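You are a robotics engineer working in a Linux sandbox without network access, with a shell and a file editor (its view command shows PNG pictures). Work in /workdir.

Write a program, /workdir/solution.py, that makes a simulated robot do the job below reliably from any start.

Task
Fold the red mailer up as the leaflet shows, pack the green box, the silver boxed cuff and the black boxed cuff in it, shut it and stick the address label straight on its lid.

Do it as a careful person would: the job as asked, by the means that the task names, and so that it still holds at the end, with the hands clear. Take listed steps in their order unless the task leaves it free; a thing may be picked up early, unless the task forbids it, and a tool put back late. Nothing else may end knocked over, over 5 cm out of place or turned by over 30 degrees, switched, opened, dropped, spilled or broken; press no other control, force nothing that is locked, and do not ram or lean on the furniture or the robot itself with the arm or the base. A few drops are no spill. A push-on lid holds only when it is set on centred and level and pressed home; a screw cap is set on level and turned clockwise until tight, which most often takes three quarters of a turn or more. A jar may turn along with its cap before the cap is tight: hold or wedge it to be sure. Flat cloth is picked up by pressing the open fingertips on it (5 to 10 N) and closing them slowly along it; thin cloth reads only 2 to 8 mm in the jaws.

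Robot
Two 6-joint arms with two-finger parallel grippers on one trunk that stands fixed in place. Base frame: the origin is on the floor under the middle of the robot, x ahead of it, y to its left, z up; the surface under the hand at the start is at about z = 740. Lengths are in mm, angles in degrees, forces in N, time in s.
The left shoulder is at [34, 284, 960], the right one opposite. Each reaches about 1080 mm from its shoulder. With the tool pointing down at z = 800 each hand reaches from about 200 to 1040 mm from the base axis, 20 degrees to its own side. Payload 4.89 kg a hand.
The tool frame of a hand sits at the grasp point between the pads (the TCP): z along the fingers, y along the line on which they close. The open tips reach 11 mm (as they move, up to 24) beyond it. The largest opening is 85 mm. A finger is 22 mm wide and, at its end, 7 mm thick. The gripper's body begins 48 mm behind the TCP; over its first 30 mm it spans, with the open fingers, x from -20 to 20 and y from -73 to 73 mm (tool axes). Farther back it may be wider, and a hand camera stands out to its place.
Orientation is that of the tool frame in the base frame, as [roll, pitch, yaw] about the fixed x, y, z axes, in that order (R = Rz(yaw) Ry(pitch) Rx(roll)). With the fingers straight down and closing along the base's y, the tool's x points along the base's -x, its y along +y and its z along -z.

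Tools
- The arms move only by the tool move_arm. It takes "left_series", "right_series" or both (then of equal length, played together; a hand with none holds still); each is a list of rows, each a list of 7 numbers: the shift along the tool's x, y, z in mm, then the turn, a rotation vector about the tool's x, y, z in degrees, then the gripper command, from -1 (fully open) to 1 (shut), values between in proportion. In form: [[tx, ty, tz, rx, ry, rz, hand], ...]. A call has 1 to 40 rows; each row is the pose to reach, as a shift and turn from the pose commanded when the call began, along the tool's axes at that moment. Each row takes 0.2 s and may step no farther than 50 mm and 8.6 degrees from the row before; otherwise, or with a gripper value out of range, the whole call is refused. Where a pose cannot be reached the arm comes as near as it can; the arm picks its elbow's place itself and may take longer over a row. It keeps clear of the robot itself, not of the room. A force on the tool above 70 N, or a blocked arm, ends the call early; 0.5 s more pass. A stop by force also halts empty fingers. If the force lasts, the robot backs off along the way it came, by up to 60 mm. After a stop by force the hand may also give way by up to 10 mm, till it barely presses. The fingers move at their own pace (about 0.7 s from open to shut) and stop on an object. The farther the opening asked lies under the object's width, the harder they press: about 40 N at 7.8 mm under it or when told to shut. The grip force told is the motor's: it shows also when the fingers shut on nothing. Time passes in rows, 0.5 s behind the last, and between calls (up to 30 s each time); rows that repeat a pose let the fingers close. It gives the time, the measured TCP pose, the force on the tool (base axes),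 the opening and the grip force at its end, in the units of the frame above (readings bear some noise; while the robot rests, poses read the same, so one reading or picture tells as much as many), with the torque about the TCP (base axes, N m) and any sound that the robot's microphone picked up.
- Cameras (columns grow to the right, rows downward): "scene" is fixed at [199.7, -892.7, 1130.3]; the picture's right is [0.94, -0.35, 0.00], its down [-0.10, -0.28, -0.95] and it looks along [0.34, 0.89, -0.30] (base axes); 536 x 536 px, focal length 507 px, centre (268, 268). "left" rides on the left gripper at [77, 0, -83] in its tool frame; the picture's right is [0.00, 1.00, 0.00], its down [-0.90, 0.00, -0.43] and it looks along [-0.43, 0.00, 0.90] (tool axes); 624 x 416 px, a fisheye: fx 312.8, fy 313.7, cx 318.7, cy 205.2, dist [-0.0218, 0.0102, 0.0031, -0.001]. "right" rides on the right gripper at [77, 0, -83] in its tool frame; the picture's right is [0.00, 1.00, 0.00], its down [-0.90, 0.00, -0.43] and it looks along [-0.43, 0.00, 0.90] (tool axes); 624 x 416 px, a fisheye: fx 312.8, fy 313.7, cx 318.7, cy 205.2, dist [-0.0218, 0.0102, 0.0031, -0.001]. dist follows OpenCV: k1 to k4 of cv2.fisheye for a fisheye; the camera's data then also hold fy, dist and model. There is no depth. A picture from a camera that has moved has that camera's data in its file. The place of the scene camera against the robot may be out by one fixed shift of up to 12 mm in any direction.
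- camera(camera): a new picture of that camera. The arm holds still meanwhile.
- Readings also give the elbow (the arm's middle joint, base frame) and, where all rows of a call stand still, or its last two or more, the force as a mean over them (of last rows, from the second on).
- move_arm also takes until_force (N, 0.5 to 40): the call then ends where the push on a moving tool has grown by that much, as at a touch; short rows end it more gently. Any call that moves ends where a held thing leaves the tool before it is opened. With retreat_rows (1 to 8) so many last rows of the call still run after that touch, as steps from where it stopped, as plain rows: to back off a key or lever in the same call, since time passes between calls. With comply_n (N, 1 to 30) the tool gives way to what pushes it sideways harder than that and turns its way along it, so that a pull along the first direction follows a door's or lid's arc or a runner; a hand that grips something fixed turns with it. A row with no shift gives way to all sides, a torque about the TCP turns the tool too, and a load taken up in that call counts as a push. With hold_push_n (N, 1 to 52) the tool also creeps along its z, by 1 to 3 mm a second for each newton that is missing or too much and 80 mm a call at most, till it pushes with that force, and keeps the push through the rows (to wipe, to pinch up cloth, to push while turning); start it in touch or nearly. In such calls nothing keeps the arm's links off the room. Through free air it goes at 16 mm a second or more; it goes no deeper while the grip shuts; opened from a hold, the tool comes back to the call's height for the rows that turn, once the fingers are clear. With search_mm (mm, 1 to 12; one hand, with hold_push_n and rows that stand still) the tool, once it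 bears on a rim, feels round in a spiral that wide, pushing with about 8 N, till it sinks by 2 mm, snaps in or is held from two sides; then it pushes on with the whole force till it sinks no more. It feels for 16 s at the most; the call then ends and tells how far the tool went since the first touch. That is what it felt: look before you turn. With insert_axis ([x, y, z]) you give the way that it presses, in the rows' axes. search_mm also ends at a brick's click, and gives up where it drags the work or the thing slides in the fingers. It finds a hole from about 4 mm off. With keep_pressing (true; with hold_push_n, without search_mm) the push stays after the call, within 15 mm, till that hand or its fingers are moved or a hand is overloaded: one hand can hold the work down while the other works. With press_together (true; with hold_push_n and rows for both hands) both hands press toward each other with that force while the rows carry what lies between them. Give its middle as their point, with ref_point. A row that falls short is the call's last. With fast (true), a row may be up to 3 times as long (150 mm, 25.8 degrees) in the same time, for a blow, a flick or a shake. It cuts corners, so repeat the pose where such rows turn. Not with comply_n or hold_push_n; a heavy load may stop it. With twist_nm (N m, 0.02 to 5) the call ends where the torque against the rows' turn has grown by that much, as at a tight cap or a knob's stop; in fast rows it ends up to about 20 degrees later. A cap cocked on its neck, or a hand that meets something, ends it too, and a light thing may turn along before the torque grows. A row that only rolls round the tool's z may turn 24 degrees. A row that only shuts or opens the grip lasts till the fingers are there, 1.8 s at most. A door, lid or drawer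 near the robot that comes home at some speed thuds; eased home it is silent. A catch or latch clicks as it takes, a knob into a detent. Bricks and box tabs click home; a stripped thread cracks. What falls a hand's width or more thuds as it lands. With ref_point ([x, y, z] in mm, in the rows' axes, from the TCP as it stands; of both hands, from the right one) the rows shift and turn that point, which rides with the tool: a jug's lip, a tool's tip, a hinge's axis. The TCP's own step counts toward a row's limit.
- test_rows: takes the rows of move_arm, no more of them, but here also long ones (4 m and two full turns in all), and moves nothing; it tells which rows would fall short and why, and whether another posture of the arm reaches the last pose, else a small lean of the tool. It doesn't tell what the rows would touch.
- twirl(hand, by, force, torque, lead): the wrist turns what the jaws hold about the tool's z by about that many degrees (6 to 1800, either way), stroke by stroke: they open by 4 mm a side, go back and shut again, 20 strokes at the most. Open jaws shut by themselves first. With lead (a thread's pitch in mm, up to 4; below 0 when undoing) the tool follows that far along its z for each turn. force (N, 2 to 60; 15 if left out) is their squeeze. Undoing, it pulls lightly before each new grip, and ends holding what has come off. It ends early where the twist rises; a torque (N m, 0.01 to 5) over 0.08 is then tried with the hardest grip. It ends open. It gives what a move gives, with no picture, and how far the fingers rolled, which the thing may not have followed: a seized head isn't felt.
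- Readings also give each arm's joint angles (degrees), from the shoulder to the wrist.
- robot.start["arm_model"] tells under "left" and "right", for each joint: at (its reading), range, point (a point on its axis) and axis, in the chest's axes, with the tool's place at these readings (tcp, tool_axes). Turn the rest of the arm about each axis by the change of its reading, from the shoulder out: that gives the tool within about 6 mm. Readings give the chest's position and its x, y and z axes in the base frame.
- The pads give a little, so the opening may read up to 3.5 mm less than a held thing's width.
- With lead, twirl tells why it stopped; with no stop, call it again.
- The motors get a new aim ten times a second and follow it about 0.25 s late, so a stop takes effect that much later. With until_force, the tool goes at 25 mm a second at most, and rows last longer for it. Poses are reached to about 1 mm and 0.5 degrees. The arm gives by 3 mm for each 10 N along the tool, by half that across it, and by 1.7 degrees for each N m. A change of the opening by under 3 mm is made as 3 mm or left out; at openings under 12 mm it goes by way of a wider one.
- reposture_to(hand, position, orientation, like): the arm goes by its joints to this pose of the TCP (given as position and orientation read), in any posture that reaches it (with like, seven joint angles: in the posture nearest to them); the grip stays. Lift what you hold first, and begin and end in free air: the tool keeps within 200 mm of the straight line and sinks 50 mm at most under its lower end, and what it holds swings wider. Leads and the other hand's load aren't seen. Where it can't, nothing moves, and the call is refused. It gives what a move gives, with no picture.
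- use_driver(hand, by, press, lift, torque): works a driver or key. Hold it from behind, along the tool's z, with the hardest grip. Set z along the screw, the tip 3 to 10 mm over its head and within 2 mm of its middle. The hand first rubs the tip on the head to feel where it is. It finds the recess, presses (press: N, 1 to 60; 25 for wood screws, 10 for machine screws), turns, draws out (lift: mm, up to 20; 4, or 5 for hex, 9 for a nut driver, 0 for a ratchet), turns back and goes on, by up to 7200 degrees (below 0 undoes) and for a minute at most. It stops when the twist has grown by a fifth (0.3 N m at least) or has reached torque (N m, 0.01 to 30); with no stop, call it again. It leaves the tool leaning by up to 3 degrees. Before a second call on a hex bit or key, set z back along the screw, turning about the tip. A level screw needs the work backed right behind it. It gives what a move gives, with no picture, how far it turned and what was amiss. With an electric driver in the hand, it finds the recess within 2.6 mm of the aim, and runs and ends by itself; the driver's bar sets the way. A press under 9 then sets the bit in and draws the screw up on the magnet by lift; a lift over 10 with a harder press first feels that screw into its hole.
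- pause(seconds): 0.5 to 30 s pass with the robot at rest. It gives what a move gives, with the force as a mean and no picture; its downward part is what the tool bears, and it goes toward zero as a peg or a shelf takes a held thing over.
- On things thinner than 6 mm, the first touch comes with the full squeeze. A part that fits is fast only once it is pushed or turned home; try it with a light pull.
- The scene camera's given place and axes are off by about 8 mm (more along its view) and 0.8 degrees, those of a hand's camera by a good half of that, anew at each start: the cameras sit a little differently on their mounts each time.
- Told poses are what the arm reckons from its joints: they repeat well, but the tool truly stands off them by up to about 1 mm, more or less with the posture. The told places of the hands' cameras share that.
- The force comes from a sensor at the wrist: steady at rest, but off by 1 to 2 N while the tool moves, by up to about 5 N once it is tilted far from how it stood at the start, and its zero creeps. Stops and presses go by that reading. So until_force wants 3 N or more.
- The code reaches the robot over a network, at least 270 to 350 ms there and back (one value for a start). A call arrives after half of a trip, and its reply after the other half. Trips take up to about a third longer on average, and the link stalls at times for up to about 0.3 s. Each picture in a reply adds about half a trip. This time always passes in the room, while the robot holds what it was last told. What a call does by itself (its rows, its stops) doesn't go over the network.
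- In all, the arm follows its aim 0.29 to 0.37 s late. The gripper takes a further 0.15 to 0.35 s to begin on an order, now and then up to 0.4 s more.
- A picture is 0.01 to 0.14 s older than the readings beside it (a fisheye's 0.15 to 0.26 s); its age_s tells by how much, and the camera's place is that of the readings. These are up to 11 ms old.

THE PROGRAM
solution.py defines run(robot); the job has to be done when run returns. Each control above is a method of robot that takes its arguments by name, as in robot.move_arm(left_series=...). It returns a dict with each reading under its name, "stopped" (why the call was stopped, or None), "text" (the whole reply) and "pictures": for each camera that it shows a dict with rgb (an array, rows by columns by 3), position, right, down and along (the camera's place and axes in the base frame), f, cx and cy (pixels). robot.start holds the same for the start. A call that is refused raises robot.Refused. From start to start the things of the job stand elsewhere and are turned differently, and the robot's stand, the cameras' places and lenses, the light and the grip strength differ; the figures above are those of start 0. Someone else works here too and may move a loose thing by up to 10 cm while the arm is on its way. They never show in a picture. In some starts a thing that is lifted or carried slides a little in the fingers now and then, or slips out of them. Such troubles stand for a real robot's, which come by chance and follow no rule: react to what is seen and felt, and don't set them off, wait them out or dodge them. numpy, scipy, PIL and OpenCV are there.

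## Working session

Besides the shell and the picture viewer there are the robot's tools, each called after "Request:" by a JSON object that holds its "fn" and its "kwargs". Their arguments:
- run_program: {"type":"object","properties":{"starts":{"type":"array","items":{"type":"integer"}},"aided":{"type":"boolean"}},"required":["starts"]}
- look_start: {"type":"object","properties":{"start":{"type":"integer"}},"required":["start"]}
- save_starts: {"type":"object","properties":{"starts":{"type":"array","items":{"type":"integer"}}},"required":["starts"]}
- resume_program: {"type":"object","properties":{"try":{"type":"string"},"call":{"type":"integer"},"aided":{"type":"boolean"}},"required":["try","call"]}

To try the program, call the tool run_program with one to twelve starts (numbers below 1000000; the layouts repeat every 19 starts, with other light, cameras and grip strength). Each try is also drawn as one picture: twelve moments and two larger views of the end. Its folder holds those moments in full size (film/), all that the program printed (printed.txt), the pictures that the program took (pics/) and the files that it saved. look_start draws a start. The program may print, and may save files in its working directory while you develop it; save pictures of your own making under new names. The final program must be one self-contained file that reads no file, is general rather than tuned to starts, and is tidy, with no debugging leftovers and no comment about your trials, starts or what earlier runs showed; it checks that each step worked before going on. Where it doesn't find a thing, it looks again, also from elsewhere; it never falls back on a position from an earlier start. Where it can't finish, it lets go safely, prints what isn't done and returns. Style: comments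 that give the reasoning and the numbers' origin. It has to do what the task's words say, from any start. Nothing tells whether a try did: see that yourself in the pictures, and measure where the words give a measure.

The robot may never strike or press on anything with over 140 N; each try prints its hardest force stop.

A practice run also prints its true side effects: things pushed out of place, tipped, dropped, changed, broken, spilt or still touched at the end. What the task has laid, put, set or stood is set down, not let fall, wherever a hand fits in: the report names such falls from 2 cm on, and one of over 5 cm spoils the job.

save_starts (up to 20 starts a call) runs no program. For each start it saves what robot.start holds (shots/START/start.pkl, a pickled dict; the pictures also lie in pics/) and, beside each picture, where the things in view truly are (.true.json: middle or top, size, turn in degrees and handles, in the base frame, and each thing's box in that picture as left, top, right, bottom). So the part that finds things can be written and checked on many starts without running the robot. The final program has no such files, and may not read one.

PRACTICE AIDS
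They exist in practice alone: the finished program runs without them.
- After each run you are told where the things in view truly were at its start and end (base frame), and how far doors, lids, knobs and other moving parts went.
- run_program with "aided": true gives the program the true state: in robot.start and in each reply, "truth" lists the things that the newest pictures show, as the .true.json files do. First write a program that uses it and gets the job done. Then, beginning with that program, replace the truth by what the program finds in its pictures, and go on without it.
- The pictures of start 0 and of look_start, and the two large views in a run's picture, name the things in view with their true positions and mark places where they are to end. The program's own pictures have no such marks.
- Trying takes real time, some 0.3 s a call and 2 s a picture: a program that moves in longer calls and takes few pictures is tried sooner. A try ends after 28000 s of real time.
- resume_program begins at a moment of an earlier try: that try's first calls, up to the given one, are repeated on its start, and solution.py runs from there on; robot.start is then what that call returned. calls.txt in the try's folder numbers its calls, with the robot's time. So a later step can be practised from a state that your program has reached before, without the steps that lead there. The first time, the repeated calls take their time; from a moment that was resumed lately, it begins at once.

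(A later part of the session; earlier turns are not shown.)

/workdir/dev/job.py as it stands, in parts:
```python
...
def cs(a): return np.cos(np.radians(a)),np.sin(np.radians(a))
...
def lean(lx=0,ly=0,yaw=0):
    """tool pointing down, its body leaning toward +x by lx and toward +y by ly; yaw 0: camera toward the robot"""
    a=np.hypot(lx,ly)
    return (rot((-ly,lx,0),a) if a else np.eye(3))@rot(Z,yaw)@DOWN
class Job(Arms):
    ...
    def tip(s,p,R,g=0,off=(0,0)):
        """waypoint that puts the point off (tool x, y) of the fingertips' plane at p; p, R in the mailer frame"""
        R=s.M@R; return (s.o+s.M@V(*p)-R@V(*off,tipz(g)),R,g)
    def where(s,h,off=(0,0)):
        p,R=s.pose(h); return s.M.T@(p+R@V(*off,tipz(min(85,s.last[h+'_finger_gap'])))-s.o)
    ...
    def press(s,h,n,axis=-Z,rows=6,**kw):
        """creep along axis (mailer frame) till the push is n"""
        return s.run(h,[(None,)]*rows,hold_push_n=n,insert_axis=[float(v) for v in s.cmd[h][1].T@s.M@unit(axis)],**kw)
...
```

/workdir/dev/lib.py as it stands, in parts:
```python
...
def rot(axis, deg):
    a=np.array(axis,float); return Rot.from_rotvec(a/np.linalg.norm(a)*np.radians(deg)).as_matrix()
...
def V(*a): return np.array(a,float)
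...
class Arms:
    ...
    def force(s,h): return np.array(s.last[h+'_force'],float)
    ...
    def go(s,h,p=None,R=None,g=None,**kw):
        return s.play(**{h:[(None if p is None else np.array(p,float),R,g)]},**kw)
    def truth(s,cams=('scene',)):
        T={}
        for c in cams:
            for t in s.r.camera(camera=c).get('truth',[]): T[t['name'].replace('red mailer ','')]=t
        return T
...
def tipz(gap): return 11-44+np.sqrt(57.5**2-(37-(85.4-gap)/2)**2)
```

Request:
{"fn": "run_program", "kwargs": {"starts": [3,11,15,0,12,14], "aided": true}}

```text
start 3: the program ran to its end; ended at 41 s after 22 calls; force stops 0; side effects: po label is still touched; picture: runs/057_start3/film.png
truly, at the start (base frame, mm): red mailer middle [439.0, 45.0, 741.0], turned -102.0 degrees; green box middle [515.0, 413.0, 751.0], turned -2.0 degrees; red mailer inside top [443.0, 45.0, 743.0], turned -102.0 degrees; boxed cuff middle [692.0, -239.0, 774.0], turned -17.0 degrees; boxed cuff middle [536.0, -299.0, 774.0], turned -179.0 degrees; address label middle [727.0, 339.0, 815.0], turned -86.0 degrees; label feeder middle [760.0, 341.0, 777.0], turned -86.0 degrees; red mailer right lid wing middle [618.0, -127.0, 741.0], turned to 0.0 degrees (shut 90.0, open 0.0); red mailer right back ear middle [513.0, -113.0, 741.0], turned to 0.0 degrees (shut 90.0, open 0.0); red mailer left lid wing middle [672.0, 132.0, 741.0], turned to 0.0 degrees (shut 90.0, open 0.0); red mailer left back ear middle [570.0, 161.0, 741.0], turned to 0.0 degrees (shut 90.0, open 0.0); red mailer lid middle [645.0, 3.0, 741.0], turned to -0.0 degrees (shut 90.0, open 0.0); red mailer left inner wall middle [487.0, 279.0, 741.0], turned to 0.0 degrees (shut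 90.0, open 0.0); red mailer right wall top middle [399.0, -146.0, 741.0], turned to 0.0 degrees (shut 90.0, open 0.0); red mailer right outer wall middle [408.0, -104.0, 741.0], turned to -0.0 degrees (shut 90.0, open 0.0); red mailer back wall middle [543.0, 24.0, 741.0], turned to -0.0 degrees (shut 90.0, open 0.0)
truly, at the end (base frame, mm): red mailer middle [439.0, 45.0, 741.0], turned -102.0 degrees; green box middle [515.0, 413.0, 751.0], turned -2.0 degrees; red mailer inside top [443.0, 45.0, 743.0], turned -102.0 degrees; boxed cuff middle [692.0, -239.0, 774.0], turned -17.0 degrees; boxed cuff middle [536.0, -299.0, 774.0], turned -179.0 degrees; address label middle [540.0, -170.0, 862.0], turned -81.0 degrees; red mailer right back ear middle [513.0, -113.0, 741.0], turned to 0.0 degrees (shut 90.0, open 0.0); red mailer right inner wall middle [390.0, -188.0, 741.0], turned to 0.0 degrees (shut 90.0, open 0.0); red mailer right wall top middle [399.0, -146.0, 741.0], turned to 0.0 degrees (shut 90.0, open 0.0); red mailer right outer wall middle [408.0, -104.0, 741.0], turned to -0.0 degrees (shut 90.0, open 0.0); red mailer right lid wing middle [618.0, -127.0, 741.0], turned to 0.0 degrees (shut 90.0, open 0.0); red mailer right front ear middle [308.0, -71.0, 741.0], turned to -0.0 degrees (shut 90.0, open 0.0); red mailer back wall middle [543.0, 24.0, 741.0], turned to -0.0 degrees (shut 90.0, open 0.0); red mailer lid middle [645.0, 3.0, 741.0], turned to -0.0 degrees (shut 90.0, open 0.0); red mailer front wall middle [335.0, 67.0, 741.0], turned to 0.0 degrees (shut 90.0, open 0.0); red mailer tuck flap middle [744.0, -18.0, 741.0], turned to -0.0 degrees (shut 90.0, open 0.0)
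truly, parts that move: red mailer right lid wing turns from 90 (shut) to 0 (open) degrees: 0 at the start, 0 to 0 on the way, 0 at the end; red mailer right back ear turns from 90 (shut) to 0 (open) degrees: 0 at the start, 0 to 0 on the way, 0 at the end; red mailer left lid wing turns from 90 (shut) to 0 (open) degrees: 0 at the start, 0 to 0 on the way, 0 at the end; red mailer left back ear turns from 90 (shut) to 0 (open) degrees: 0 at the start, 0 to 0 on the way, 0 at the end; red mailer lid turns from 90 (shut) to 0 (open) degrees: -0 at the start, -0 to -0 on the way, -0 at the end; red mailer left inner wall turns from 90 (shut) to 0 (open) degrees: 0 at the start, 0 to 0 on the way, 0 at the end; red mailer right wall top turns from 90 (shut) to 0 (open) degrees: 0 at the start, 0 to 0 on the way, 0 at the end; red mailer right outer wall turns from 90 (shut) to 0 (open) degrees: -0 at the start, -0 to -0 on the way, -0 at the end
variant -39 0 0 2
Back [-1.2 -0.1  1.2] L [ 0.1  1.  92. ] 0.0 0 F (array([33., -0.]), 0) 28.3
16 [-0.5  0.8 -0.6] L [ 0.  0. 97.] 0.0 20 F (array([33., -0.]), 0) 28.2
35 [-0.8  0.3 -0.4] L [ -1.9   2.1 106. ] 2.0 31 F (array([33., -0.]), 0) 27.8
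Up [-1.   1.2 -0.5] L [ 19.2   1.7 120. ] 3.0 67 F (array([33., -0.]), 0) 28.5
Over [ 7.4 -1.3 -2.9] L [  0.   0. 122.] 9.0 33 F None 28.1

start 11: the program ran to its end; ended at 41 s after 22 calls; force stops 0; side effects: po label is still touched; picture: runs/057_start11/film.png
truly, at the start (base frame, mm): red mailer middle [437.0, -4.0, 741.0], turned -101.0 degrees; green box middle [396.0, 329.0, 751.0], turned 152.0 degrees; red mailer inside top [441.0, -5.0, 743.0], turned -101.0 degrees; boxed cuff middle [596.0, -295.0, 774.0], turned 2.0 degrees; boxed cuff middle [716.0, -250.0, 774.0], turned 167.0 degrees; address label middle [692.0, 261.0, 815.0], turned -74.0 degrees; red mailer right lid wing middle [619.0, -174.0, 741.0], turned to 0.0 degrees (shut 90.0, open 0.0); red mailer right back ear middle [513.0, -162.0, 741.0], turned to 0.0 degrees (shut 90.0, open 0.0); label feeder middle [724.0, 270.0, 777.0], turned -74.0 degrees; red mailer left inner wall middle [482.0, 229.0, 741.0], turned to 0.0 degrees (shut 90.0, open 0.0); red mailer left wall top middle [474.0, 188.0, 741.0], turned to 0.0 degrees (shut 90.0, open 0.0); red mailer left back ear middle [567.0, 113.0, 741.0], turned to 0.0 degrees (shut 90.0, open 0.0); red mailer left outer wall middle [466.0, 146.0, 741.0], turned to -0.0 degrees (shut 90.0, open 0.0); red mailer right outer wall middle [408.0, -155.0, 741.0], turned to -0.0 degrees (shut 90.0, open 0.0); red mailer right wall top middle [400.0, -197.0, 741.0], turned to 0.0 degrees (shut 90.0, open 0.0); red mailer lid middle [644.0, -44.0, 741.0], turned to -0.0 degrees (shut 90.0, open 0.0)
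truly, at the end (base frame, mm): red mailer middle [437.0, -4.0, 741.0], turned -101.0 degrees; green box middle [396.0, 329.0, 751.0], turned 152.0 degrees; red mailer inside top [441.0, -5.0, 743.0], turned -101.0 degrees; boxed cuff middle [596.0, -295.0, 774.0], turned 2.0 degrees; boxed cuff middle [716.0, -250.0, 774.0], turned 167.0 degrees; address label middle [545.0, -174.0, 860.0], turned -89.0 degrees; red mailer right back ear middle [513.0, -162.0, 741.0], turned to 0.0 degrees (shut 90.0, open 0.0); red mailer right wall top middle [400.0, -197.0, 741.0], turned to 0.0 degrees (shut 90.0, open 0.0); red mailer right outer wall middle [408.0, -155.0, 741.0], turned to -0.0 degrees (shut 90.0, open 0.0); red mailer right inner wall middle [392.0, -238.0, 741.0], turned to 0.0 degrees (shut 90.0, open 0.0); red mailer right lid wing middle [619.0, -174.0, 741.0], turned to 0.0 degrees (shut 90.0, open 0.0); red mailer back wall middle [541.0, -25.0, 741.0], turned to -0.0 degrees (shut 90.0, open 0.0); red mailer right front ear middle [308.0, -122.0, 741.0], turned to -0.0 degrees (shut 90.0, open 0.0); red mailer lid middle [644.0, -44.0, 741.0], turned to -0.0 degrees (shut 90.0, open 0.0); red mailer front wall middle [333.0, 16.0, 741.0], turned to 0.0 degrees (shut 90.0, open 0.0); red mailer tuck flap middle [743.0, -64.0, 741.0], turned to -0.0 degrees (shut 90.0, open 0.0)
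truly, parts that move: red mailer right lid wing turns from 90 (shut) to 0 (open) degrees: 0 at the start, 0 to 0 on the way, 0 at the end; red mailer right back ear turns from 90 (shut) to 0 (open) degrees: 0 at the start, 0 to 0 on the way, 0 at the end; red mailer left inner wall turns from 90 (shut) to 0 (open) degrees: 0 at the start, 0 to 0 on the way, 0 at the end; red mailer left wall top turns from 90 (shut) to 0 (open) degrees: 0 at the start, 0 to 0 on the way, 0 at the end; red mailer left back ear turns from 90 (shut) to 0 (open) degrees: 0 at the start, 0 to 0 on the way, 0 at the end; red mailer left outer wall turns from 90 (shut) to 0 (open) degrees: -0 at the start, -0 to -0 on the way, -0 at the end; red mailer right outer wall turns from 90 (shut) to 0 (open) degrees: -0 at the start, -0 to -0 on the way, -0 at the end; red mailer right wall top turns from 90 (shut) to 0 (open) degrees: 0 at the start, 0 to 0 on the way, 0 at the end
variant -39 -25 25 2
Back [-3.   0.1  2.7] L [ 1.1  3.8 90. ] 0.0 0 F (array([33., -0.]), 0) 26.5
16 [-0.5 -0.3 -0.6] L [ 3.7  2.1 95. ] 2.0 9 F (array([35., -3.]), 0) 26.2
35 [-0.5  0.1 -0.2] L [ 12.    1.8 102. ] 0.0 28 F (array([35., -3.]), 0) 25.8
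Up [-0.5  0.  -0.3] L [ 13.3  -0.7 119. ] -1.0 63 F (array([35., -3.]), 0) 26.4
Over [2.8 1.1 0.4] L [  5.  -4. 120.] 1.0 33 F None 26.6

start 15: the program ran to its end; ended at 44 s after 22 calls; force stops 0; side effects: po label is still touched; picture: runs/057_start15/film.png
truly, at the start (base frame, mm): red mailer middle [425.0, 14.0, 741.0], turned -80.0 degrees; green box middle [415.0, 380.0, 751.0], turned -72.0 degrees; red mailer inside top [429.0, 14.0, 743.0], turned -80.0 degrees; boxed cuff middle [688.0, -419.0, 774.0], turned 96.0 degrees; boxed cuff middle [712.0, -228.0, 774.0], turned -120.0 degrees; address label middle [648.0, 276.0, 815.0], turned -69.0 degrees; label feeder middle [679.0, 288.0, 777.0], turned -69.0 degrees; red mailer left lid wing middle [609.0, 181.0, 741.0], turned to 0.0 degrees (shut 90.0, open 0.0); red mailer left back ear middle [503.0, 170.0, 741.0], turned to 0.0 degrees (shut 90.0, open 0.0); red mailer lid middle [632.0, 51.0, 741.0], turned to -0.0 degrees (shut 90.0, open 0.0); red mailer tuck flap middle [732.0, 69.0, 741.0], turned to -0.0 degrees (shut 90.0, open 0.0); red mailer back wall middle [530.0, 33.0, 741.0], turned to -0.0 degrees (shut 90.0, open 0.0); red mailer left outer wall middle [398.0, 164.0, 741.0], turned to -0.0 degrees (shut 90.0, open 0.0); red mailer left wall top middle [390.0, 206.0, 741.0], turned to 0.0 degrees (shut 90.0, open 0.0); red mailer left inner wall middle [383.0, 248.0, 741.0], turned to 0.0 degrees (shut 90.0, open 0.0); red mailer right inner wall middle [468.0, -221.0, 741.0], turned to 0.0 degrees (shut 90.0, open 0.0)
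truly, at the end (base frame, mm): red mailer middle [425.0, 14.0, 741.0], turned -80.0 degrees; green box middle [415.0, 380.0, 751.0], turned -72.0 degrees; red mailer inside top [429.0, 14.0, 743.0], turned -80.0 degrees; boxed cuff middle [688.0, -419.0, 774.0], turned 96.0 degrees; boxed cuff middle [712.0, -228.0, 774.0], turned -120.0 degrees; address label middle [540.0, -172.0, 861.0], turned -84.0 degrees; red mailer right inner wall middle [468.0, -221.0, 741.0], turned to 0.0 degrees (shut 90.0, open 0.0); red mailer right wall top middle [460.0, -179.0, 741.0], turned to 0.0 degrees (shut 90.0, open 0.0); red mailer right outer wall middle [453.0, -137.0, 741.0], turned to -0.0 degrees (shut 90.0, open 0.0); red mailer right back ear middle [553.0, -106.0, 741.0], turned to 0.0 degrees (shut 90.0, open 0.0); red mailer right front ear middle [347.0, -143.0, 741.0], turned to -0.0 degrees (shut 90.0, open 0.0); red mailer right lid wing middle [656.0, -78.0, 741.0], turned to 0.0 degrees (shut 90.0, open 0.0); red mailer back wall middle [530.0, 33.0, 741.0], turned to -0.0 degrees (shut 90.0, open 0.0); red mailer front wall middle [321.0, -5.0, 741.0], turned to 0.0 degrees (shut 90.0, open 0.0); red mailer lid middle [632.0, 51.0, 741.0], turned to -0.0 degrees (shut 90.0, open 0.0); red mailer tuck flap middle [732.0, 69.0, 741.0], turned to -0.0 degrees (shut 90.0, open 0.0)
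truly, parts that move: red mailer left lid wing turns from 90 (shut) to 0 (open) degrees: 0 at the start, 0 to 0 on the way, 0 at the end; red mailer left back ear turns from 90 (shut) to 0 (open) degrees: 0 at the start, 0 to 0 on the way, 0 at the end; red mailer lid turns from 90 (shut) to 0 (open) degrees: -0 at the start, -0 to -0 on the way, -0 at the end; red mailer tuck flap turns from 90 (shut) to 0 (open) degrees: -0 at the start, -0 to -0 on the way, -0 at the end; red mailer back wall turns from 90 (shut) to 0 (open) degrees: -0 at the start, -0 to -0 on the way, -0 at the end; red mailer left outer wall turns from 90 (shut) to 0 (open) degrees: -0 at the start, -0 to -0 on the way, -0 at the end; red mailer left wall top turns from 90 (shut) to 0 (open) degrees: 0 at the start, 0 to 0 on the way, 0 at the end; red mailer left inner wall turns from 90 (shut) to 0 (open) degrees: 0 at the start, 0 to 0 on the way, 0 at the end
variant -39 -25 45 1
Back [2.1 1.2 2.7] L [ 2.2  5.6 90. ] 0.0 0 F (array([33.,  0.]), 0) 37.0
16 [-0.6  0.   0.2] L [11.6  5.2 94. ] 0.0 11 F (array([33.,  0.]), 0) 37.3
35 [-0.4  0.   0.7] L [ 24.3   4.6 100. ] 0.0 26 F (array([33.,  0.]), 0) 37.0
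Up [-0.4  0.5  0.3] L [ 12.1   0.7 121. ] 0.0 71 F (array([33.,  0.]), 0) 37.5
Over [1.8 2.5 0.5] L [  0.  -2. 121.] 6.0 33 F None 37.1

start 0: the program ran to its end; ended at 40 s after 22 calls; force stops 0; side effects: po label is still touched; picture: runs/057_start0/film.png
truly, at the start (base frame, mm): red mailer middle [531.0, -30.0, 741.0], turned -89.0 degrees; green box middle [397.0, 284.0, 751.0], turned -23.0 degrees; red mailer inside top [535.0, -30.0, 743.0], turned -89.0 degrees; boxed cuff middle [547.0, -377.0, 774.0], turned 65.0 degrees; boxed cuff middle [730.0, -280.0, 774.0], turned -57.0 degrees; address label middle [614.0, 282.0, 815.0], turned -61.0 degrees; red mailer right inner wall middle [537.0, -268.0, 741.0], turned to 0.0 degrees (shut 90.0, open 0.0); label feeder middle [643.0, 298.0, 777.0], turned -61.0 degrees; red mailer right wall top middle [536.0, -226.0, 741.0], turned to 0.0 degrees (shut 90.0, open 0.0); red mailer left back ear middle [632.0, 113.0, 741.0], turned to 0.0 degrees (shut 90.0, open 0.0); red mailer right outer wall middle [535.0, -183.0, 741.0], turned to -0.0 degrees (shut 90.0, open 0.0); red mailer left lid wing middle [738.0, 107.0, 741.0], turned to 0.0 degrees (shut 90.0, open 0.0); red mailer left wall top middle [526.0, 166.0, 741.0], turned to 0.0 degrees (shut 90.0, open 0.0); red mailer left inner wall middle [525.0, 208.0, 741.0], turned to 0.0 degrees (shut 90.0, open 0.0); red mailer right front ear middle [430.0, -173.0, 741.0], turned to -0.0 degrees (shut 90.0, open 0.0); red mailer left outer wall middle [527.0, 123.0, 741.0], turned to -0.0 degrees (shut 90.0, open 0.0)
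truly, at the end (base frame, mm): red mailer middle [531.0, -30.0, 741.0], turned -89.0 degrees; green box middle [397.0, 284.0, 751.0], turned -23.0 degrees; red mailer inside top [535.0, -30.0, 743.0], turned -89.0 degrees; boxed cuff middle [547.0, -377.0, 774.0], turned 65.0 degrees; boxed cuff middle [730.0, -280.0, 774.0], turned -57.0 degrees; address label middle [538.0, -173.0, 862.0], turned -85.0 degrees; red mailer right wall top middle [536.0, -226.0, 741.0], turned to 0.0 degrees (shut 90.0, open 0.0); red mailer right outer wall middle [535.0, -183.0, 741.0], turned to -0.0 degrees (shut 90.0, open 0.0); red mailer right front ear middle [430.0, -173.0, 741.0], turned to -0.0 degrees (shut 90.0, open 0.0); red mailer right inner wall middle [537.0, -268.0, 741.0], turned to 0.0 degrees (shut 90.0, open 0.0); red mailer right back ear middle [639.0, -167.0, 741.0], turned to 0.0 degrees (shut 90.0, open 0.0); red mailer front wall middle [425.0, -33.0, 741.0], turned to 0.0 degrees (shut 90.0, open 0.0); red mailer back wall middle [637.0, -27.0, 741.0], turned to -0.0 degrees (shut 90.0, open 0.0); red mailer right lid wing middle [745.0, -156.0, 741.0], turned to 0.0 degrees (shut 90.0, open 0.0); red mailer lid middle [741.0, -24.0, 741.0], turned to -0.0 degrees (shut 90.0, open 0.0); red mailer left front ear middle [423.0, 108.0, 741.0], turned to -0.0 degrees (shut 90.0, open 0.0)
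truly, parts that move: red mailer right inner wall turns from 90 (shut) to 0 (open) degrees: 0 at the start, 0 to 0 on the way, 0 at the end; red mailer right wall top turns from 90 (shut) to 0 (open) degrees: 0 at the start, 0 to 0 on the way, 0 at the end; red mailer left back ear turns from 90 (shut) to 0 (open) degrees: 0 at the start, 0 to 0 on the way, 0 at the end; red mailer right outer wall turns from 90 (shut) to 0 (open) degrees: -0 at the start, -0 to -0 on the way, -0 at the end; red mailer left lid wing turns from 90 (shut) to 0 (open) degrees: 0 at the start, 0 to 0 on the way, 0 at the end; red mailer left wall top turns from 90 (shut) to 0 (open) degrees: 0 at the start, 0 to 0 on the way, 0 at the end; red mailer left inner wall turns from 90 (shut) to 0 (open) degrees: 0 at the start, 0 to 0 on the way, 0 at the end; red mailer right front ear turns from 90 (shut) to 0 (open) degrees: -0 at the start, -0 to -0 on the way, -0 at the end
variant -39 20 0 2
Back [-0.5 -2.7  1.3] L [ 2.4  4.4 91. ] 0.0 0 F (array([33., -0.]), 0) 32.1
16 [-0.3 -0.7 -0.1] L [ 4.2  3.4 97. ] 0.0 17 F (array([33., -0.]), 0) 32.4
35 [-0.6 -0.3  0.2] L [  2.3   2.1 107. ] 0.0 33 F (array([33., -0.]), 0) 32.1
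Up [-0.8 -0.2  0.5] L [ 20.1  -0.9 121. ] 2.0 67 F (array([33., -0.]), 0) 32.1
Over [1.  0.1 1.9] L [ -2.  -3. 122.] 5.0 33 F None 31.7

start 12: the program ran to its end; ended at 40 s after 22 calls; force stops 0; side effects: po label is still touched; picture: runs/057_start12/film.png
truly, at the start (base frame, mm): red mailer middle [475.0, 83.0, 741.0], turned -69.0 degrees; green box middle [483.0, 493.0, 751.0], turned -173.0 degrees; red mailer inside top [478.0, 84.0, 743.0], turned -69.0 degrees; boxed cuff middle [719.0, -143.0, 774.0], turned -84.0 degrees; boxed cuff middle [551.0, -240.0, 774.0], turned 25.0 degrees; address label middle [689.0, 390.0, 815.0], turned -84.0 degrees; label feeder middle [721.0, 394.0, 777.0], turned -84.0 degrees; red mailer left lid wing middle [622.0, 283.0, 741.0], turned to 0.0 degrees (shut 90.0, open 0.0); red mailer left back ear middle [521.0, 251.0, 741.0], turned to 0.0 degrees (shut 90.0, open 0.0); red mailer right outer wall middle [531.0, -60.0, 741.0], turned to -0.0 degrees (shut 90.0, open 0.0); red mailer right wall top middle [546.0, -100.0, 741.0], turned to 0.0 degrees (shut 90.0, open 0.0); red mailer right inner wall middle [562.0, -139.0, 741.0], turned to 0.0 degrees (shut 90.0, open 0.0); red mailer right back ear middle [624.0, -9.0, 741.0], turned to 0.0 degrees (shut 90.0, open 0.0); red mailer right front ear middle [429.0, -86.0, 741.0], turned to -0.0 degrees (shut 90.0, open 0.0); red mailer lid middle [671.0, 160.0, 741.0], turned to -0.0 degrees (shut 90.0, open 0.0); red mailer tuck flap middle [764.0, 197.0, 741.0], turned to -0.0 degrees (shut 90.0, open 0.0)
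truly, at the end (base frame, mm): red mailer middle [475.0, 83.0, 741.0], turned -69.0 degrees; green box middle [483.0, 493.0, 751.0], turned -173.0 degrees; red mailer inside top [478.0, 84.0, 743.0], turned -69.0 degrees; boxed cuff middle [719.0, -143.0, 774.0], turned -84.0 degrees; boxed cuff middle [551.0, -240.0, 774.0], turned 25.0 degrees; address label middle [534.0, -169.0, 862.0], turned -80.0 degrees; red mailer right inner wall middle [562.0, -139.0, 741.0], turned to 0.0 degrees (shut 90.0, open 0.0); red mailer right wall top middle [546.0, -100.0, 741.0], turned to 0.0 degrees (shut 90.0, open 0.0); red mailer right front ear middle [429.0, -86.0, 741.0], turned to -0.0 degrees (shut 90.0, open 0.0); red mailer right outer wall middle [531.0, -60.0, 741.0], turned to -0.0 degrees (shut 90.0, open 0.0); red mailer right back ear middle [624.0, -9.0, 741.0], turned to 0.0 degrees (shut 90.0, open 0.0); red mailer front wall middle [376.0, 44.0, 741.0], turned to 0.0 degrees (shut 90.0, open 0.0); red mailer right lid wing middle [719.0, 37.0, 741.0], turned to 0.0 degrees (shut 90.0, open 0.0); red mailer back wall middle [573.0, 122.0, 741.0], turned to -0.0 degrees (shut 90.0, open 0.0); red mailer lid middle [671.0, 160.0, 741.0], turned to -0.0 degrees (shut 90.0, open 0.0); red mailer left front ear middle [326.0, 175.0, 741.0], turned to -0.0 degrees (shut 90.0, open 0.0)
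truly, parts that move: red mailer left lid wing turns from 90 (shut) to 0 (open) degrees: 0 at the start, 0 to 0 on the way, 0 at the end; red mailer left back ear turns from 90 (shut) to 0 (open) degrees: 0 at the start, 0 to 0 on the way, 0 at the end; red mailer right outer wall turns from 90 (shut) to 0 (open) degrees: -0 at the start, -0 to -0 on the way, -0 at the end; red mailer right wall top turns from 90 (shut) to 0 (open) degrees: 0 at the start, 0 to 0 on the way, 0 at the end; red mailer right inner wall turns from 90 (shut) to 0 (open) degrees: 0 at the start, 0 to 0 on the way, 0 at the end; red mailer right back ear turns from 90 (shut) to 0 (open) degrees: 0 at the start, 0 to 0 on the way, 0 at the end; red mailer right front ear turns from 90 (shut) to 0 (open) degrees: -0 at the start, -0 to -0 on the way, -0 at the end; red mailer lid turns from 90 (shut) to 0 (open) degrees: -0 at the start, -0 to -0 on the way, -0 at the end
variant -39 0 20 2
Back [-2.2 -0.3  0.6] L [ 0.2  2.  92. ] 0.0 0 F (array([32.,  1.]), 0) 15.7
16 [-0.3  0.3 -0.2] L [ 5.3  2.5 98. ] 0.0 17 F (array([32., -0.]), 0) 15.7
35 [-0.2 -0.1 -0.6] L [  8.5   4.1 107. ] 3.0 33 F (array([32., -0.]), 0) 14.9
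Up [-0.3  0.4  0. ] L [ 15.4   3.4 124. ] 5.0 71 F (array([32., -0.]), 0) 15.3
Over [-1.7 -1.7 -5.3] L [ -6.   1. 122.] 10.0 33 F None 15.7

start 14: the program ran to its end; ended at 40 s after 22 calls; force stops 0; side effects: po label is still touched; picture: runs/057_start14/film.png
truly, at the start (base frame, mm): red mailer middle [434.0, 114.0, 741.0], turned -101.0 degrees; green box middle [336.0, 371.0, 751.0], turned -71.0 degrees; red mailer inside top [438.0, 113.0, 743.0], turned -101.0 degrees; boxed cuff middle [572.0, -170.0, 774.0], turned 127.0 degrees; boxed cuff middle [528.0, -321.0, 774.0], turned -136.0 degrees; address label middle [628.0, 382.0, 815.0], turned -79.0 degrees; label feeder middle [660.0, 388.0, 777.0], turned -79.0 degrees; red mailer left inner wall middle [480.0, 347.0, 741.0], turned to 0.0 degrees (shut 90.0, open 0.0); red mailer left wall top middle [472.0, 306.0, 741.0], turned to 0.0 degrees (shut 90.0, open 0.0); red mailer left outer wall middle [464.0, 264.0, 741.0], turned to -0.0 degrees (shut 90.0, open 0.0); red mailer left back ear middle [564.0, 231.0, 741.0], turned to 0.0 degrees (shut 90.0, open 0.0); red mailer right back ear middle [509.0, -44.0, 741.0], turned to 0.0 degrees (shut 90.0, open 0.0); red mailer right lid wing middle [614.0, -57.0, 741.0], turned to 0.0 degrees (shut 90.0, open 0.0); red mailer right inner wall middle [387.0, -120.0, 741.0], turned to 0.0 degrees (shut 90.0, open 0.0); red mailer right wall top middle [395.0, -78.0, 741.0], turned to 0.0 degrees (shut 90.0, open 0.0); red mailer left lid wing middle [666.0, 202.0, 741.0], turned to 0.0 degrees (shut 90.0, open 0.0)
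truly, at the end (base frame, mm): red mailer middle [434.0, 114.0, 741.0], turned -101.0 degrees; green box middle [336.0, 371.0, 751.0], turned -71.0 degrees; red mailer inside top [438.0, 113.0, 743.0], turned -101.0 degrees; boxed cuff middle [572.0, -170.0, 774.0], turned 127.0 degrees; boxed cuff middle [528.0, -321.0, 774.0], turned -136.0 degrees; address label middle [545.0, -175.0, 861.0], turned -87.0 degrees; red mailer right inner wall middle [387.0, -120.0, 741.0], turned to 0.0 degrees (shut 90.0, open 0.0); red mailer right wall top middle [395.0, -78.0, 741.0], turned to 0.0 degrees (shut 90.0, open 0.0); red mailer right outer wall middle [404.0, -36.0, 741.0], turned to -0.0 degrees (shut 90.0, open 0.0); red mailer right lid wing middle [614.0, -57.0, 741.0], turned to 0.0 degrees (shut 90.0, open 0.0); red mailer right front ear middle [303.0, -3.0, 741.0], turned to -0.0 degrees (shut 90.0, open 0.0); red mailer back wall middle [538.0, 93.0, 741.0], turned to -0.0 degrees (shut 90.0, open 0.0); red mailer lid middle [640.0, 73.0, 741.0], turned to -0.0 degrees (shut 90.0, open 0.0); red mailer tuck flap middle [739.0, 53.0, 741.0], turned to -0.0 degrees (shut 90.0, open 0.0); red mailer front wall middle [330.0, 135.0, 741.0], turned to 0.0 degrees (shut 90.0, open 0.0)
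truly, parts that move: red mailer left inner wall turns from 90 (shut) to 0 (open) degrees: 0 at the start, 0 to 0 on the way, 0 at the end; red mailer left wall top turns from 90 (shut) to 0 (open) degrees: 0 at the start, 0 to 0 on the way, 0 at the end; red mailer left outer wall turns from 90 (shut) to 0 (open) degrees: -0 at the start, -0 to -0 on the way, -0 at the end; red mailer left back ear turns from 90 (shut) to 0 (open) degrees: 0 at the start, 0 to 0 on the way, 0 at the end; red mailer right back ear turns from 90 (shut) to 0 (open) degrees: 0 at the start, 0 to 0 on the way, 0 at the end; red mailer right lid wing turns from 90 (shut) to 0 (open) degrees: 0 at the start, 0 to 0 on the way, 0 at the end; red mailer right inner wall turns from 90 (shut) to 0 (open) degrees: 0 at the start, 0 to 0 on the way, 0 at the end; red mailer right wall top turns from 90 (shut) to 0 (open) degrees: 0 at the start, 0 to 0 on the way, 0 at the end
variant -39 -25 0 4
Back [-3.9  0.5  1.6] L [ 0.6  2.9 90. ] 0.0 0 F (array([33., -0.]), 0) 36.1
16 [ 3.3 -2.9  1.3] L [-1.2 -0.8 97. ] 3.0 14 F (array([31., -4.]), 0) 36.0
35 [ 0.1 -0.3 -0.8] L [ -3.1  -0.4 105. ] 0.0 33 F (array([31., -4.]), 0) 2.2
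Up [-0.1 -0.3 -0.5] L [ 13.7  -2.7 120. ] -1.0 66 F (array([31., -4.]), 0) 35.9
Over [-0.5  1.6  0.7] L [  5.  -5. 121.] 3.0 33 F None 36.0
```

```bash
cd /workdir; cat > tmp/e.py <<'EOF'
def run(robot,J=None):
    J=Job(robot); J.cams=('scene',); J.only=('l',)
    BO,BM=V(573,-168,740),rot(Z,-1)
    O=BO+BM@V(0,-24,0); J.o,J.M=O,BM
    def show(tag,cams=('right',)):
        T=J.truth(cams); t=T.get('address label'); f=T.get('lid')
        print(tag,J.force('left'),'L',t and (BM.T@(t['centre']-O),t['yaw'],t['tilt']),'F',f and (f['centre'],f['now']))
    y=-39; top=81.5
    def at(x,z,g=0,b=55,dy=0): return J.tip((x,y+dy,z),lean(-b,0,-90),g)
    def arc(a,b=55,r=21,g=0): return at(50-66.7*cs(a)[0]-r*cs(90-b)[0],top+66.7*cs(a)[1]+r*cs(90-b)[1],g,b)
    J.run('right',[J.tip((30,-110,240),lean(0,0,90),85)])
    J.run('left',[arc(a) for a in (60,50,40,30)],step=5); show('30')
    J.o=O+V(-5,5,0); J.run('left',[arc(30)],step=2); show('shift')
    J.run('left',[arc(a) for a in (20,12)],step=5); show('12')
    J.o=O+V(-10,10,0); J.run('left',[arc(12)],step=2); show('shift')
    J.M=rot(Z,7); J.run('left',[arc(12)],step=2,turn=2); show('turn')
    J.run('left',[arc(40)],step=5); show('up')
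EOF
cat dev/lib.py dev/job.py tmp/e.py > solution.py
```

```text
(no output)
```

Request:
{"fn": "resume_program", "kwargs": {"try": "054_start0", "call": 554, "aided": true}}

```text
start 0: the program ran to its end; ended at 787 s after 13 calls; force stops 0; side effects: po label is still touched; picture: runs/058_start0/film.png
truly, at the start (base frame, mm): red mailer middle [531.0, -30.0, 741.0], turned -89.0 degrees; green box middle [397.0, 284.0, 751.0], turned -23.0 degrees; red mailer inside top [535.0, -30.0, 743.0], turned -89.0 degrees; boxed cuff middle [547.0, -377.0, 774.0], turned 65.0 degrees; boxed cuff middle [730.0, -280.0, 774.0], turned -57.0 degrees; address label middle [614.0, 282.0, 815.0], turned -61.0 degrees; red mailer right inner wall middle [537.0, -268.0, 741.0], turned to 0.0 degrees (shut 90.0, open 0.0); label feeder middle [643.0, 298.0, 777.0], turned -61.0 degrees; red mailer right wall top middle [536.0, -226.0, 741.0], turned to 0.0 degrees (shut 90.0, open 0.0); red mailer left back ear middle [632.0, 113.0, 741.0], turned to 0.0 degrees (shut 90.0, open 0.0); red mailer right outer wall middle [535.0, -183.0, 741.0], turned to -0.0 degrees (shut 90.0, open 0.0); red mailer left lid wing middle [738.0, 107.0, 741.0], turned to 0.0 degrees (shut 90.0, open 0.0); red mailer left wall top middle [526.0, 166.0, 741.0], turned to 0.0 degrees (shut 90.0, open 0.0); red mailer left inner wall middle [525.0, 208.0, 741.0], turned to 0.0 degrees (shut 90.0, open 0.0); red mailer right front ear middle [430.0, -173.0, 741.0], turned to -0.0 degrees (shut 90.0, open 0.0); red mailer left outer wall middle [527.0, 123.0, 741.0], turned to -0.0 degrees (shut 90.0, open 0.0)
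truly, at the end (base frame, mm): red mailer middle [573.0, -168.0, 741.0], turned -91.0 degrees; address label middle [595.0, -200.0, 850.0], turned -98.0 degrees; red mailer right wall top middle [572.0, -278.0, 820.0], turned to 93.8 degrees (shut 90.0, open 0.0); red mailer lid middle [573.0, -168.0, 819.0], turned to 90.1 degrees (shut 90.0, open 0.0); red mailer right lid wing middle [572.0, -268.0, 789.0], turned to 93.0 degrees (shut 90.0, open 0.0); red mailer front wall middle [506.0, -167.0, 781.0], turned to 89.3 degrees (shut 90.0, open 0.0); red mailer right outer wall middle [572.0, -281.0, 781.0], turned to 89.7 degrees (shut 90.0, open 0.0); red mailer back wall middle [639.0, -168.0, 781.0], turned to 91.0 degrees (shut 90.0, open 0.0); red mailer left wall top middle [574.0, -58.0, 820.0], turned to 93.0 degrees (shut 90.0, open 0.0); red mailer left lid wing middle [574.0, -67.0, 789.0], turned to 93.3 degrees (shut 90.0, open 0.0); red mailer left inner wall middle [574.0, -61.0, 781.0], turned to 86.5 degrees (shut 90.0, open 0.0); red mailer left outer wall middle [574.0, -54.0, 781.0], turned to 89.7 degrees (shut 90.0, open 0.0)
truly, parts that move: red mailer right inner wall turns from 90 (shut) to 0 (open) degrees: 0 at the start, 0 to 0 on the way, 0 at the end; red mailer right wall top turns from 90 (shut) to 0 (open) degrees: 0 at the start, 0 to 93.8 on the way, 93.8 at the end; red mailer left back ear turns from 90 (shut) to 0 (open) degrees: 0 at the start, 0 to 0 on the way, 0 at the end; red mailer right outer wall turns from 90 (shut) to 0 (open) degrees: -0 at the start, -0 to 89.7 on the way, 89.7 at the end; red mailer left lid wing turns from 90 (shut) to 0 (open) degrees: 0 at the start, 0 to 93.4 on the way, 93.3 at the end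; red mailer left wall top turns from 90 (shut) to 0 (open) degrees: 0 at the start, 0 to 93 on the way, 93 at the end; red mailer left inner wall turns from 90 (shut) to 0 (open) degrees: 0 at the start, 0 to 86.5 on the way, 86.5 at the end; red mailer right front ear turns from 90 (shut) to 0 (open) degrees: -0 at the start, -0 to -0 on the way, -0 at the end
30 [ 0.1 -0.4  1.4] L (array([ 23.8, -20.6, 104. ]), -107.0, 24) F ([573.0, -168.0, 819.0], 90.2)
shift [ 0.5 -0.9  1.2] L (array([ 19.7, -15.7, 105. ]), -107.0, 23) F ([573.0, -168.0, 819.0], 90.2)
12 [-0.4 -1.   1.2] L (array([ 14.7, -14.7,  97. ]), -107.0, 8) F ([573.0, -168.0, 819.0], 90.1)
shift [-0.5 -0.2  1.1] L (array([ 9.6, -9.8, 97. ]), -107.0, 8) F ([573.0, -168.0, 819.0], 90.1)
turn [-0.2 -0.9  1.3] L (array([10.6, -7.8, 97. ]), -99.0, 8) F ([573.0, -168.0, 819.0], 90.1)
up [-0.4 -0.4  0.9] L (array([ 22.5,  -6.6, 110. ]), -98.0, 30) F ([573.0, -168.0, 819.0], 90.1)
```

```bash
cd /workdir; cat > tmp/e.py <<'EOF'
def run(robot,J=None):
    J=Job(robot); J.cams=('scene',); J.only=('l',)
    BO,BM=V(573,-168,740),rot(Z,-1)
    O=BO+BM@V(0,-24,0); J.o,J.M=O,BM
    def show(tag,cams=('scene',)):
        T=J.truth(cams); t=T.get('address label'); f=T.get('lid')
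        print(tag,J.force('left'),J.force('right'),'L',t and (BM.T@(t['centre']-O),t['yaw'],t['tilt']),'F',f and (f['centre'],f['now'])); return t
    top=81.5; c,Q=O.copy(),BM.copy()
    def at(x,z,g=0,b=55):
        R=Q@lean(-b,0,-90); return c+Q@V(x,-39,z)-R[:,2]*tipz(g),R,g
    def arc(a,b=55,r=21,g=0): return at(50-66.7*cs(a)[0]-r*cs(90-b)[0],top+66.7*cs(a)[1]+r*cs(90-b)[1],g,b)
    RR=lean(0,0,90)
    J.run('right',[J.tip((33,-40,200),RR,0)])
    J.run('left',[arc(a) for a in (60,50,40,30,20,8)],step=5)
    for k in range(3):
        t=show('servo',('right',)); D=rot(Z,-91-t['yaw']); m=V(*t['centre'][:2],740)
        c=O+D@(c-m); Q=D@Q; J.run('left',[arc(8)],step=3,turn=3)
    for n in (3,6,12):
        J.run('right',[J.tip((33,0,92),RR,0)]); J.run('right',[J.tip((33,0,70),RR,0)],until_force=n,step=2); show(f'press{n} {J.where("right")}')
        J.run('right',[J.tip((33,0,110),RR,0)])
        c=c-Q@X*6; J.run('left',[arc(8)],step=3); show('tug'); c=c+Q@X*6; J.run('left',[arc(8)],step=3)
    J.run('left',[arc(8,g=16),(None,)]); show('open')
    J.run('left',[at(-55,top+18,16),at(-90,top+40,16)],step=5); show('back',('right',))
EOF
cat dev/lib.py dev/job.py tmp/e.py > solution.py
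```

```text
(no output)
```

Request:
{"fn": "resume_program", "kwargs": {"try": "054_start0", "call": 554, "aided": true}}

```text
start 0: the program ran to its end; ended at 815 s after 33 calls; force stops 0; side effects: none; picture: runs/059_start0/film.png
truly, at the start (base frame, mm): red mailer middle [531.0, -30.0, 741.0], turned -89.0 degrees; green box middle [397.0, 284.0, 751.0], turned -23.0 degrees; red mailer inside top [535.0, -30.0, 743.0], turned -89.0 degrees; boxed cuff middle [547.0, -377.0, 774.0], turned 65.0 degrees; boxed cuff middle [730.0, -280.0, 774.0], turned -57.0 degrees; address label middle [614.0, 282.0, 815.0], turned -61.0 degrees; red mailer right inner wall middle [537.0, -268.0, 741.0], turned to 0.0 degrees (shut 90.0, open 0.0); label feeder middle [643.0, 298.0, 777.0], turned -61.0 degrees; red mailer right wall top middle [536.0, -226.0, 741.0], turned to 0.0 degrees (shut 90.0, open 0.0); red mailer left back ear middle [632.0, 113.0, 741.0], turned to 0.0 degrees (shut 90.0, open 0.0); red mailer right outer wall middle [535.0, -183.0, 741.0], turned to -0.0 degrees (shut 90.0, open 0.0); red mailer left lid wing middle [738.0, 107.0, 741.0], turned to 0.0 degrees (shut 90.0, open 0.0); red mailer left wall top middle [526.0, 166.0, 741.0], turned to 0.0 degrees (shut 90.0, open 0.0); red mailer left inner wall middle [525.0, 208.0, 741.0], turned to 0.0 degrees (shut 90.0, open 0.0); red mailer right front ear middle [430.0, -173.0, 741.0], turned to -0.0 degrees (shut 90.0, open 0.0); red mailer left outer wall middle [527.0, 123.0, 741.0], turned to -0.0 degrees (shut 90.0, open 0.0)
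truly, at the end (base frame, mm): red mailer middle [572.0, -168.0, 741.0], turned -91.0 degrees; address label middle [570.0, -195.0, 820.0], turned -94.0 degrees; red mailer lid middle [573.0, -168.0, 818.0], turned to 91.2 degrees (shut 90.0, open 0.0); red mailer back wall middle [638.0, -169.0, 781.0], turned to 90.8 degrees (shut 90.0, open 0.0); red mailer right wall top middle [571.0, -278.0, 820.0], turned to 93.7 degrees (shut 90.0, open 0.0); red mailer right lid wing middle [572.0, -269.0, 788.0], turned to 93.0 degrees (shut 90.0, open 0.0); red mailer right inner wall middle [571.0, -275.0, 781.0], turned to 85.7 degrees (shut 90.0, open 0.0); red mailer front wall middle [505.0, -168.0, 781.0], turned to 89.4 degrees (shut 90.0, open 0.0); red mailer tuck flap middle [508.0, -168.0, 780.0], turned to 88.5 degrees (shut 90.0, open 0.0); red mailer right outer wall middle [571.0, -282.0, 781.0], turned to 89.7 degrees (shut 90.0, open 0.0); red mailer left wall top middle [573.0, -58.0, 820.0], turned to 93.0 degrees (shut 90.0, open 0.0); red mailer left lid wing middle [575.0, -68.0, 788.0], turned to 93.3 degrees (shut 90.0, open 0.0); red mailer left inner wall middle [573.0, -62.0, 781.0], turned to 86.5 degrees (shut 90.0, open 0.0); red mailer left outer wall middle [573.0, -55.0, 781.0], turned to 89.7 degrees (shut 90.0, open 0.0); mailer leaflet middle [985.0, 46.0, 873.0], turned -92.0 degrees
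truly, parts that move: red mailer right inner wall turns from 90 (shut) to 0 (open) degrees: 0 at the start, 0 to 85.7 on the way, 85.7 at the end; red mailer right wall top turns from 90 (shut) to 0 (open) degrees: 0 at the start, 0 to 93.8 on the way, 93.7 at the end; red mailer left back ear turns from 90 (shut) to 0 (open) degrees: 0 at the start, 0 to 0 on the way, 0 at the end; red mailer right outer wall turns from 90 (shut) to 0 (open) degrees: -0 at the start, -0 to 89.7 on the way, 89.7 at the end; red mailer left lid wing turns from 90 (shut) to 0 (open) degrees: 0 at the start, 0 to 93.4 on the way, 93.3 at the end; red mailer left wall top turns from 90 (shut) to 0 (open) degrees: 0 at the start, 0 to 93 on the way, 93 at the end; red mailer left inner wall turns from 90 (shut) to 0 (open) degrees: 0 at the start, 0 to 86.5 on the way, 86.5 at the end; red mailer right front ear turns from 90 (shut) to 0 (open) degrees: -0 at the start, -0 to -0 on the way, -0 at the end
servo [-0.4 -0.2  1.5] [-0.1 -0.1  0.2] L (array([ 18.8, -19.7,  95. ]), -106.0, 3) F ([573.0, -168.0, 819.0], 90.2)
servo [-0.1 -1.1  1.3] [-0.1 -0.4  0.2] L (array([-3.6, -0.1, 95. ]), -91.0, 3) F ([573.0, -168.0, 819.0], 90.2)
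servo [-0.4 -1.1  1.5] [-0.2 -0.5  0.1] L (array([ 0.4,  0. , 95. ]), -91.0, 3) F ([573.0, -168.0, 819.0], 90.1)
press3 [32.9 -0.1 81. ] [-0.2 -0.8  1.2] [ 0.2 -0.6  0.4] L (array([ 0.4,  0. , 94. ]), -92.0, 5) F ([573.0, -168.0, 818.0], 90.9)
tug [-0.2 -0.9  1.6] [ 0.1  0.2 -0.2] L (array([-5.5, -2.1, 94. ]), -91.0, 4) F ([573.0, -168.0, 818.0], 90.8)
press6 [32.5  0.3 80.6] [-0.9 -0.9  1.4] [ 0.  -0.4  1.3] L (array([ 0.4,  0. , 94. ]), -92.0, 6) F ([573.0, -168.0, 818.0], 91.1)
tug [-0.4 -1.3  1.2] [-0.2  0.3 -0.1] L (array([-5.6, -1.1, 94. ]), -91.0, 4) F ([573.0, -168.0, 818.0], 91.1)
press12 [33.4 -0.6 80.3] [ 0.3 -0.7  1.4] [0.3 0.1 1.7] L (array([ 0.4,  0. , 94. ]), -92.0, 6) F ([573.0, -168.0, 818.0], 91.2)
tug [ 0.3 -0.8  1.5] [ 0.1 -0.3  0.6] L (array([-5.5, -2.1, 94. ]), -91.0, 5) F ([573.0, -168.0, 818.0], 91.2)
open [-0.7 -1.   0.7] [ 0.1 -0.3  0.5] L (array([-0.5, -2. , 90. ]), -93.0, 1) F ([573.0, -168.0, 818.0], 91.2)
back [ 0.  -0.4  1.5] [ 0.1 -0.1  0.8] L (array([-2.5, -3. , 80. ]), -94.0, 2) F ([573.0, -168.0, 818.0], 91.2)
```

```bash
cd /workdir; grep -n "" runs/059_start0/calls.txt | sed -n 1,14p; cat > tmp/e.py <<'EOF'
def run(robot,J=None):
    J=Job(robot); J.cams=('scene',); J.only=('l',)
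    BO,BM=V(573,-168,740),rot(Z,-1)
    O=BO+BM@V(0,-24,0); J.o,J.M=O,BM
    def show(tag,cams=('scene',)):
        T=J.truth(cams); t=T.get('address label'); f=T.get('lid')
        print(tag,J.force('left'),J.force('right'),'L',t and (BM.T@(t['centre']-O),t['yaw'],t['tilt']),f and f['now']); return t
    RR=lean(0,0,90); p,R=J.cmd['left']
    for x,y,n in ((33,0,5),(33,0,12),(0,0,12),(33,33,12),(33,-33,12),(0,33,12),(0,0,25)):
        J.run('right',[J.tip((x,y,110),RR,0),J.tip((x,y,90),RR,0)]); J.run('right',[J.tip((x,y,70),RR,0)],until_force=3,step=2); J.press('right',n,rows=10); show(f'press{x,y,n} {J.where("right")}')
        J.run('right',[J.tip((x,y,110),RR,0)])
        J.go('left',p-X*4,R); show('  tug'); J.go('left',p,R)
EOF
cat dev/lib.py dev/job.py tmp/e.py > solution.py
```

```text
1:1 0.2 s camera
2:2 0.6 s camera
3:3 1.1 s camera
4:4 1.6 s camera
5:5 2.1 s camera
6:6 5.8 s move_arm
7:7 8.4 s move_arm
8:8 10.0 s move_arm
9:9 12.8 s move_arm
10:10 14.2 s move_arm
11:11 15.7 s move_arm
12:12 17.5 s move_arm
13:13 19.3 s move_arm
14:14 22.9 s move_arm
```

```bash
cd /workdir; sed -n '555,568p' runs/059_start0/calls.txt
```

```text
555 769.4 s move_arm
556 775.5 s move_arm
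557 775.9 s camera
558 778.0 s move_arm
559 778.4 s camera
560 780.0 s move_arm
561 780.3 s camera
562 781.7 s move_arm
563 783.2 s move_arm
564 785.7 s move_arm
565 786.0 s camera
566 787.3 s move_arm
567 788.7 s move_arm
568 789.0 s camera
```

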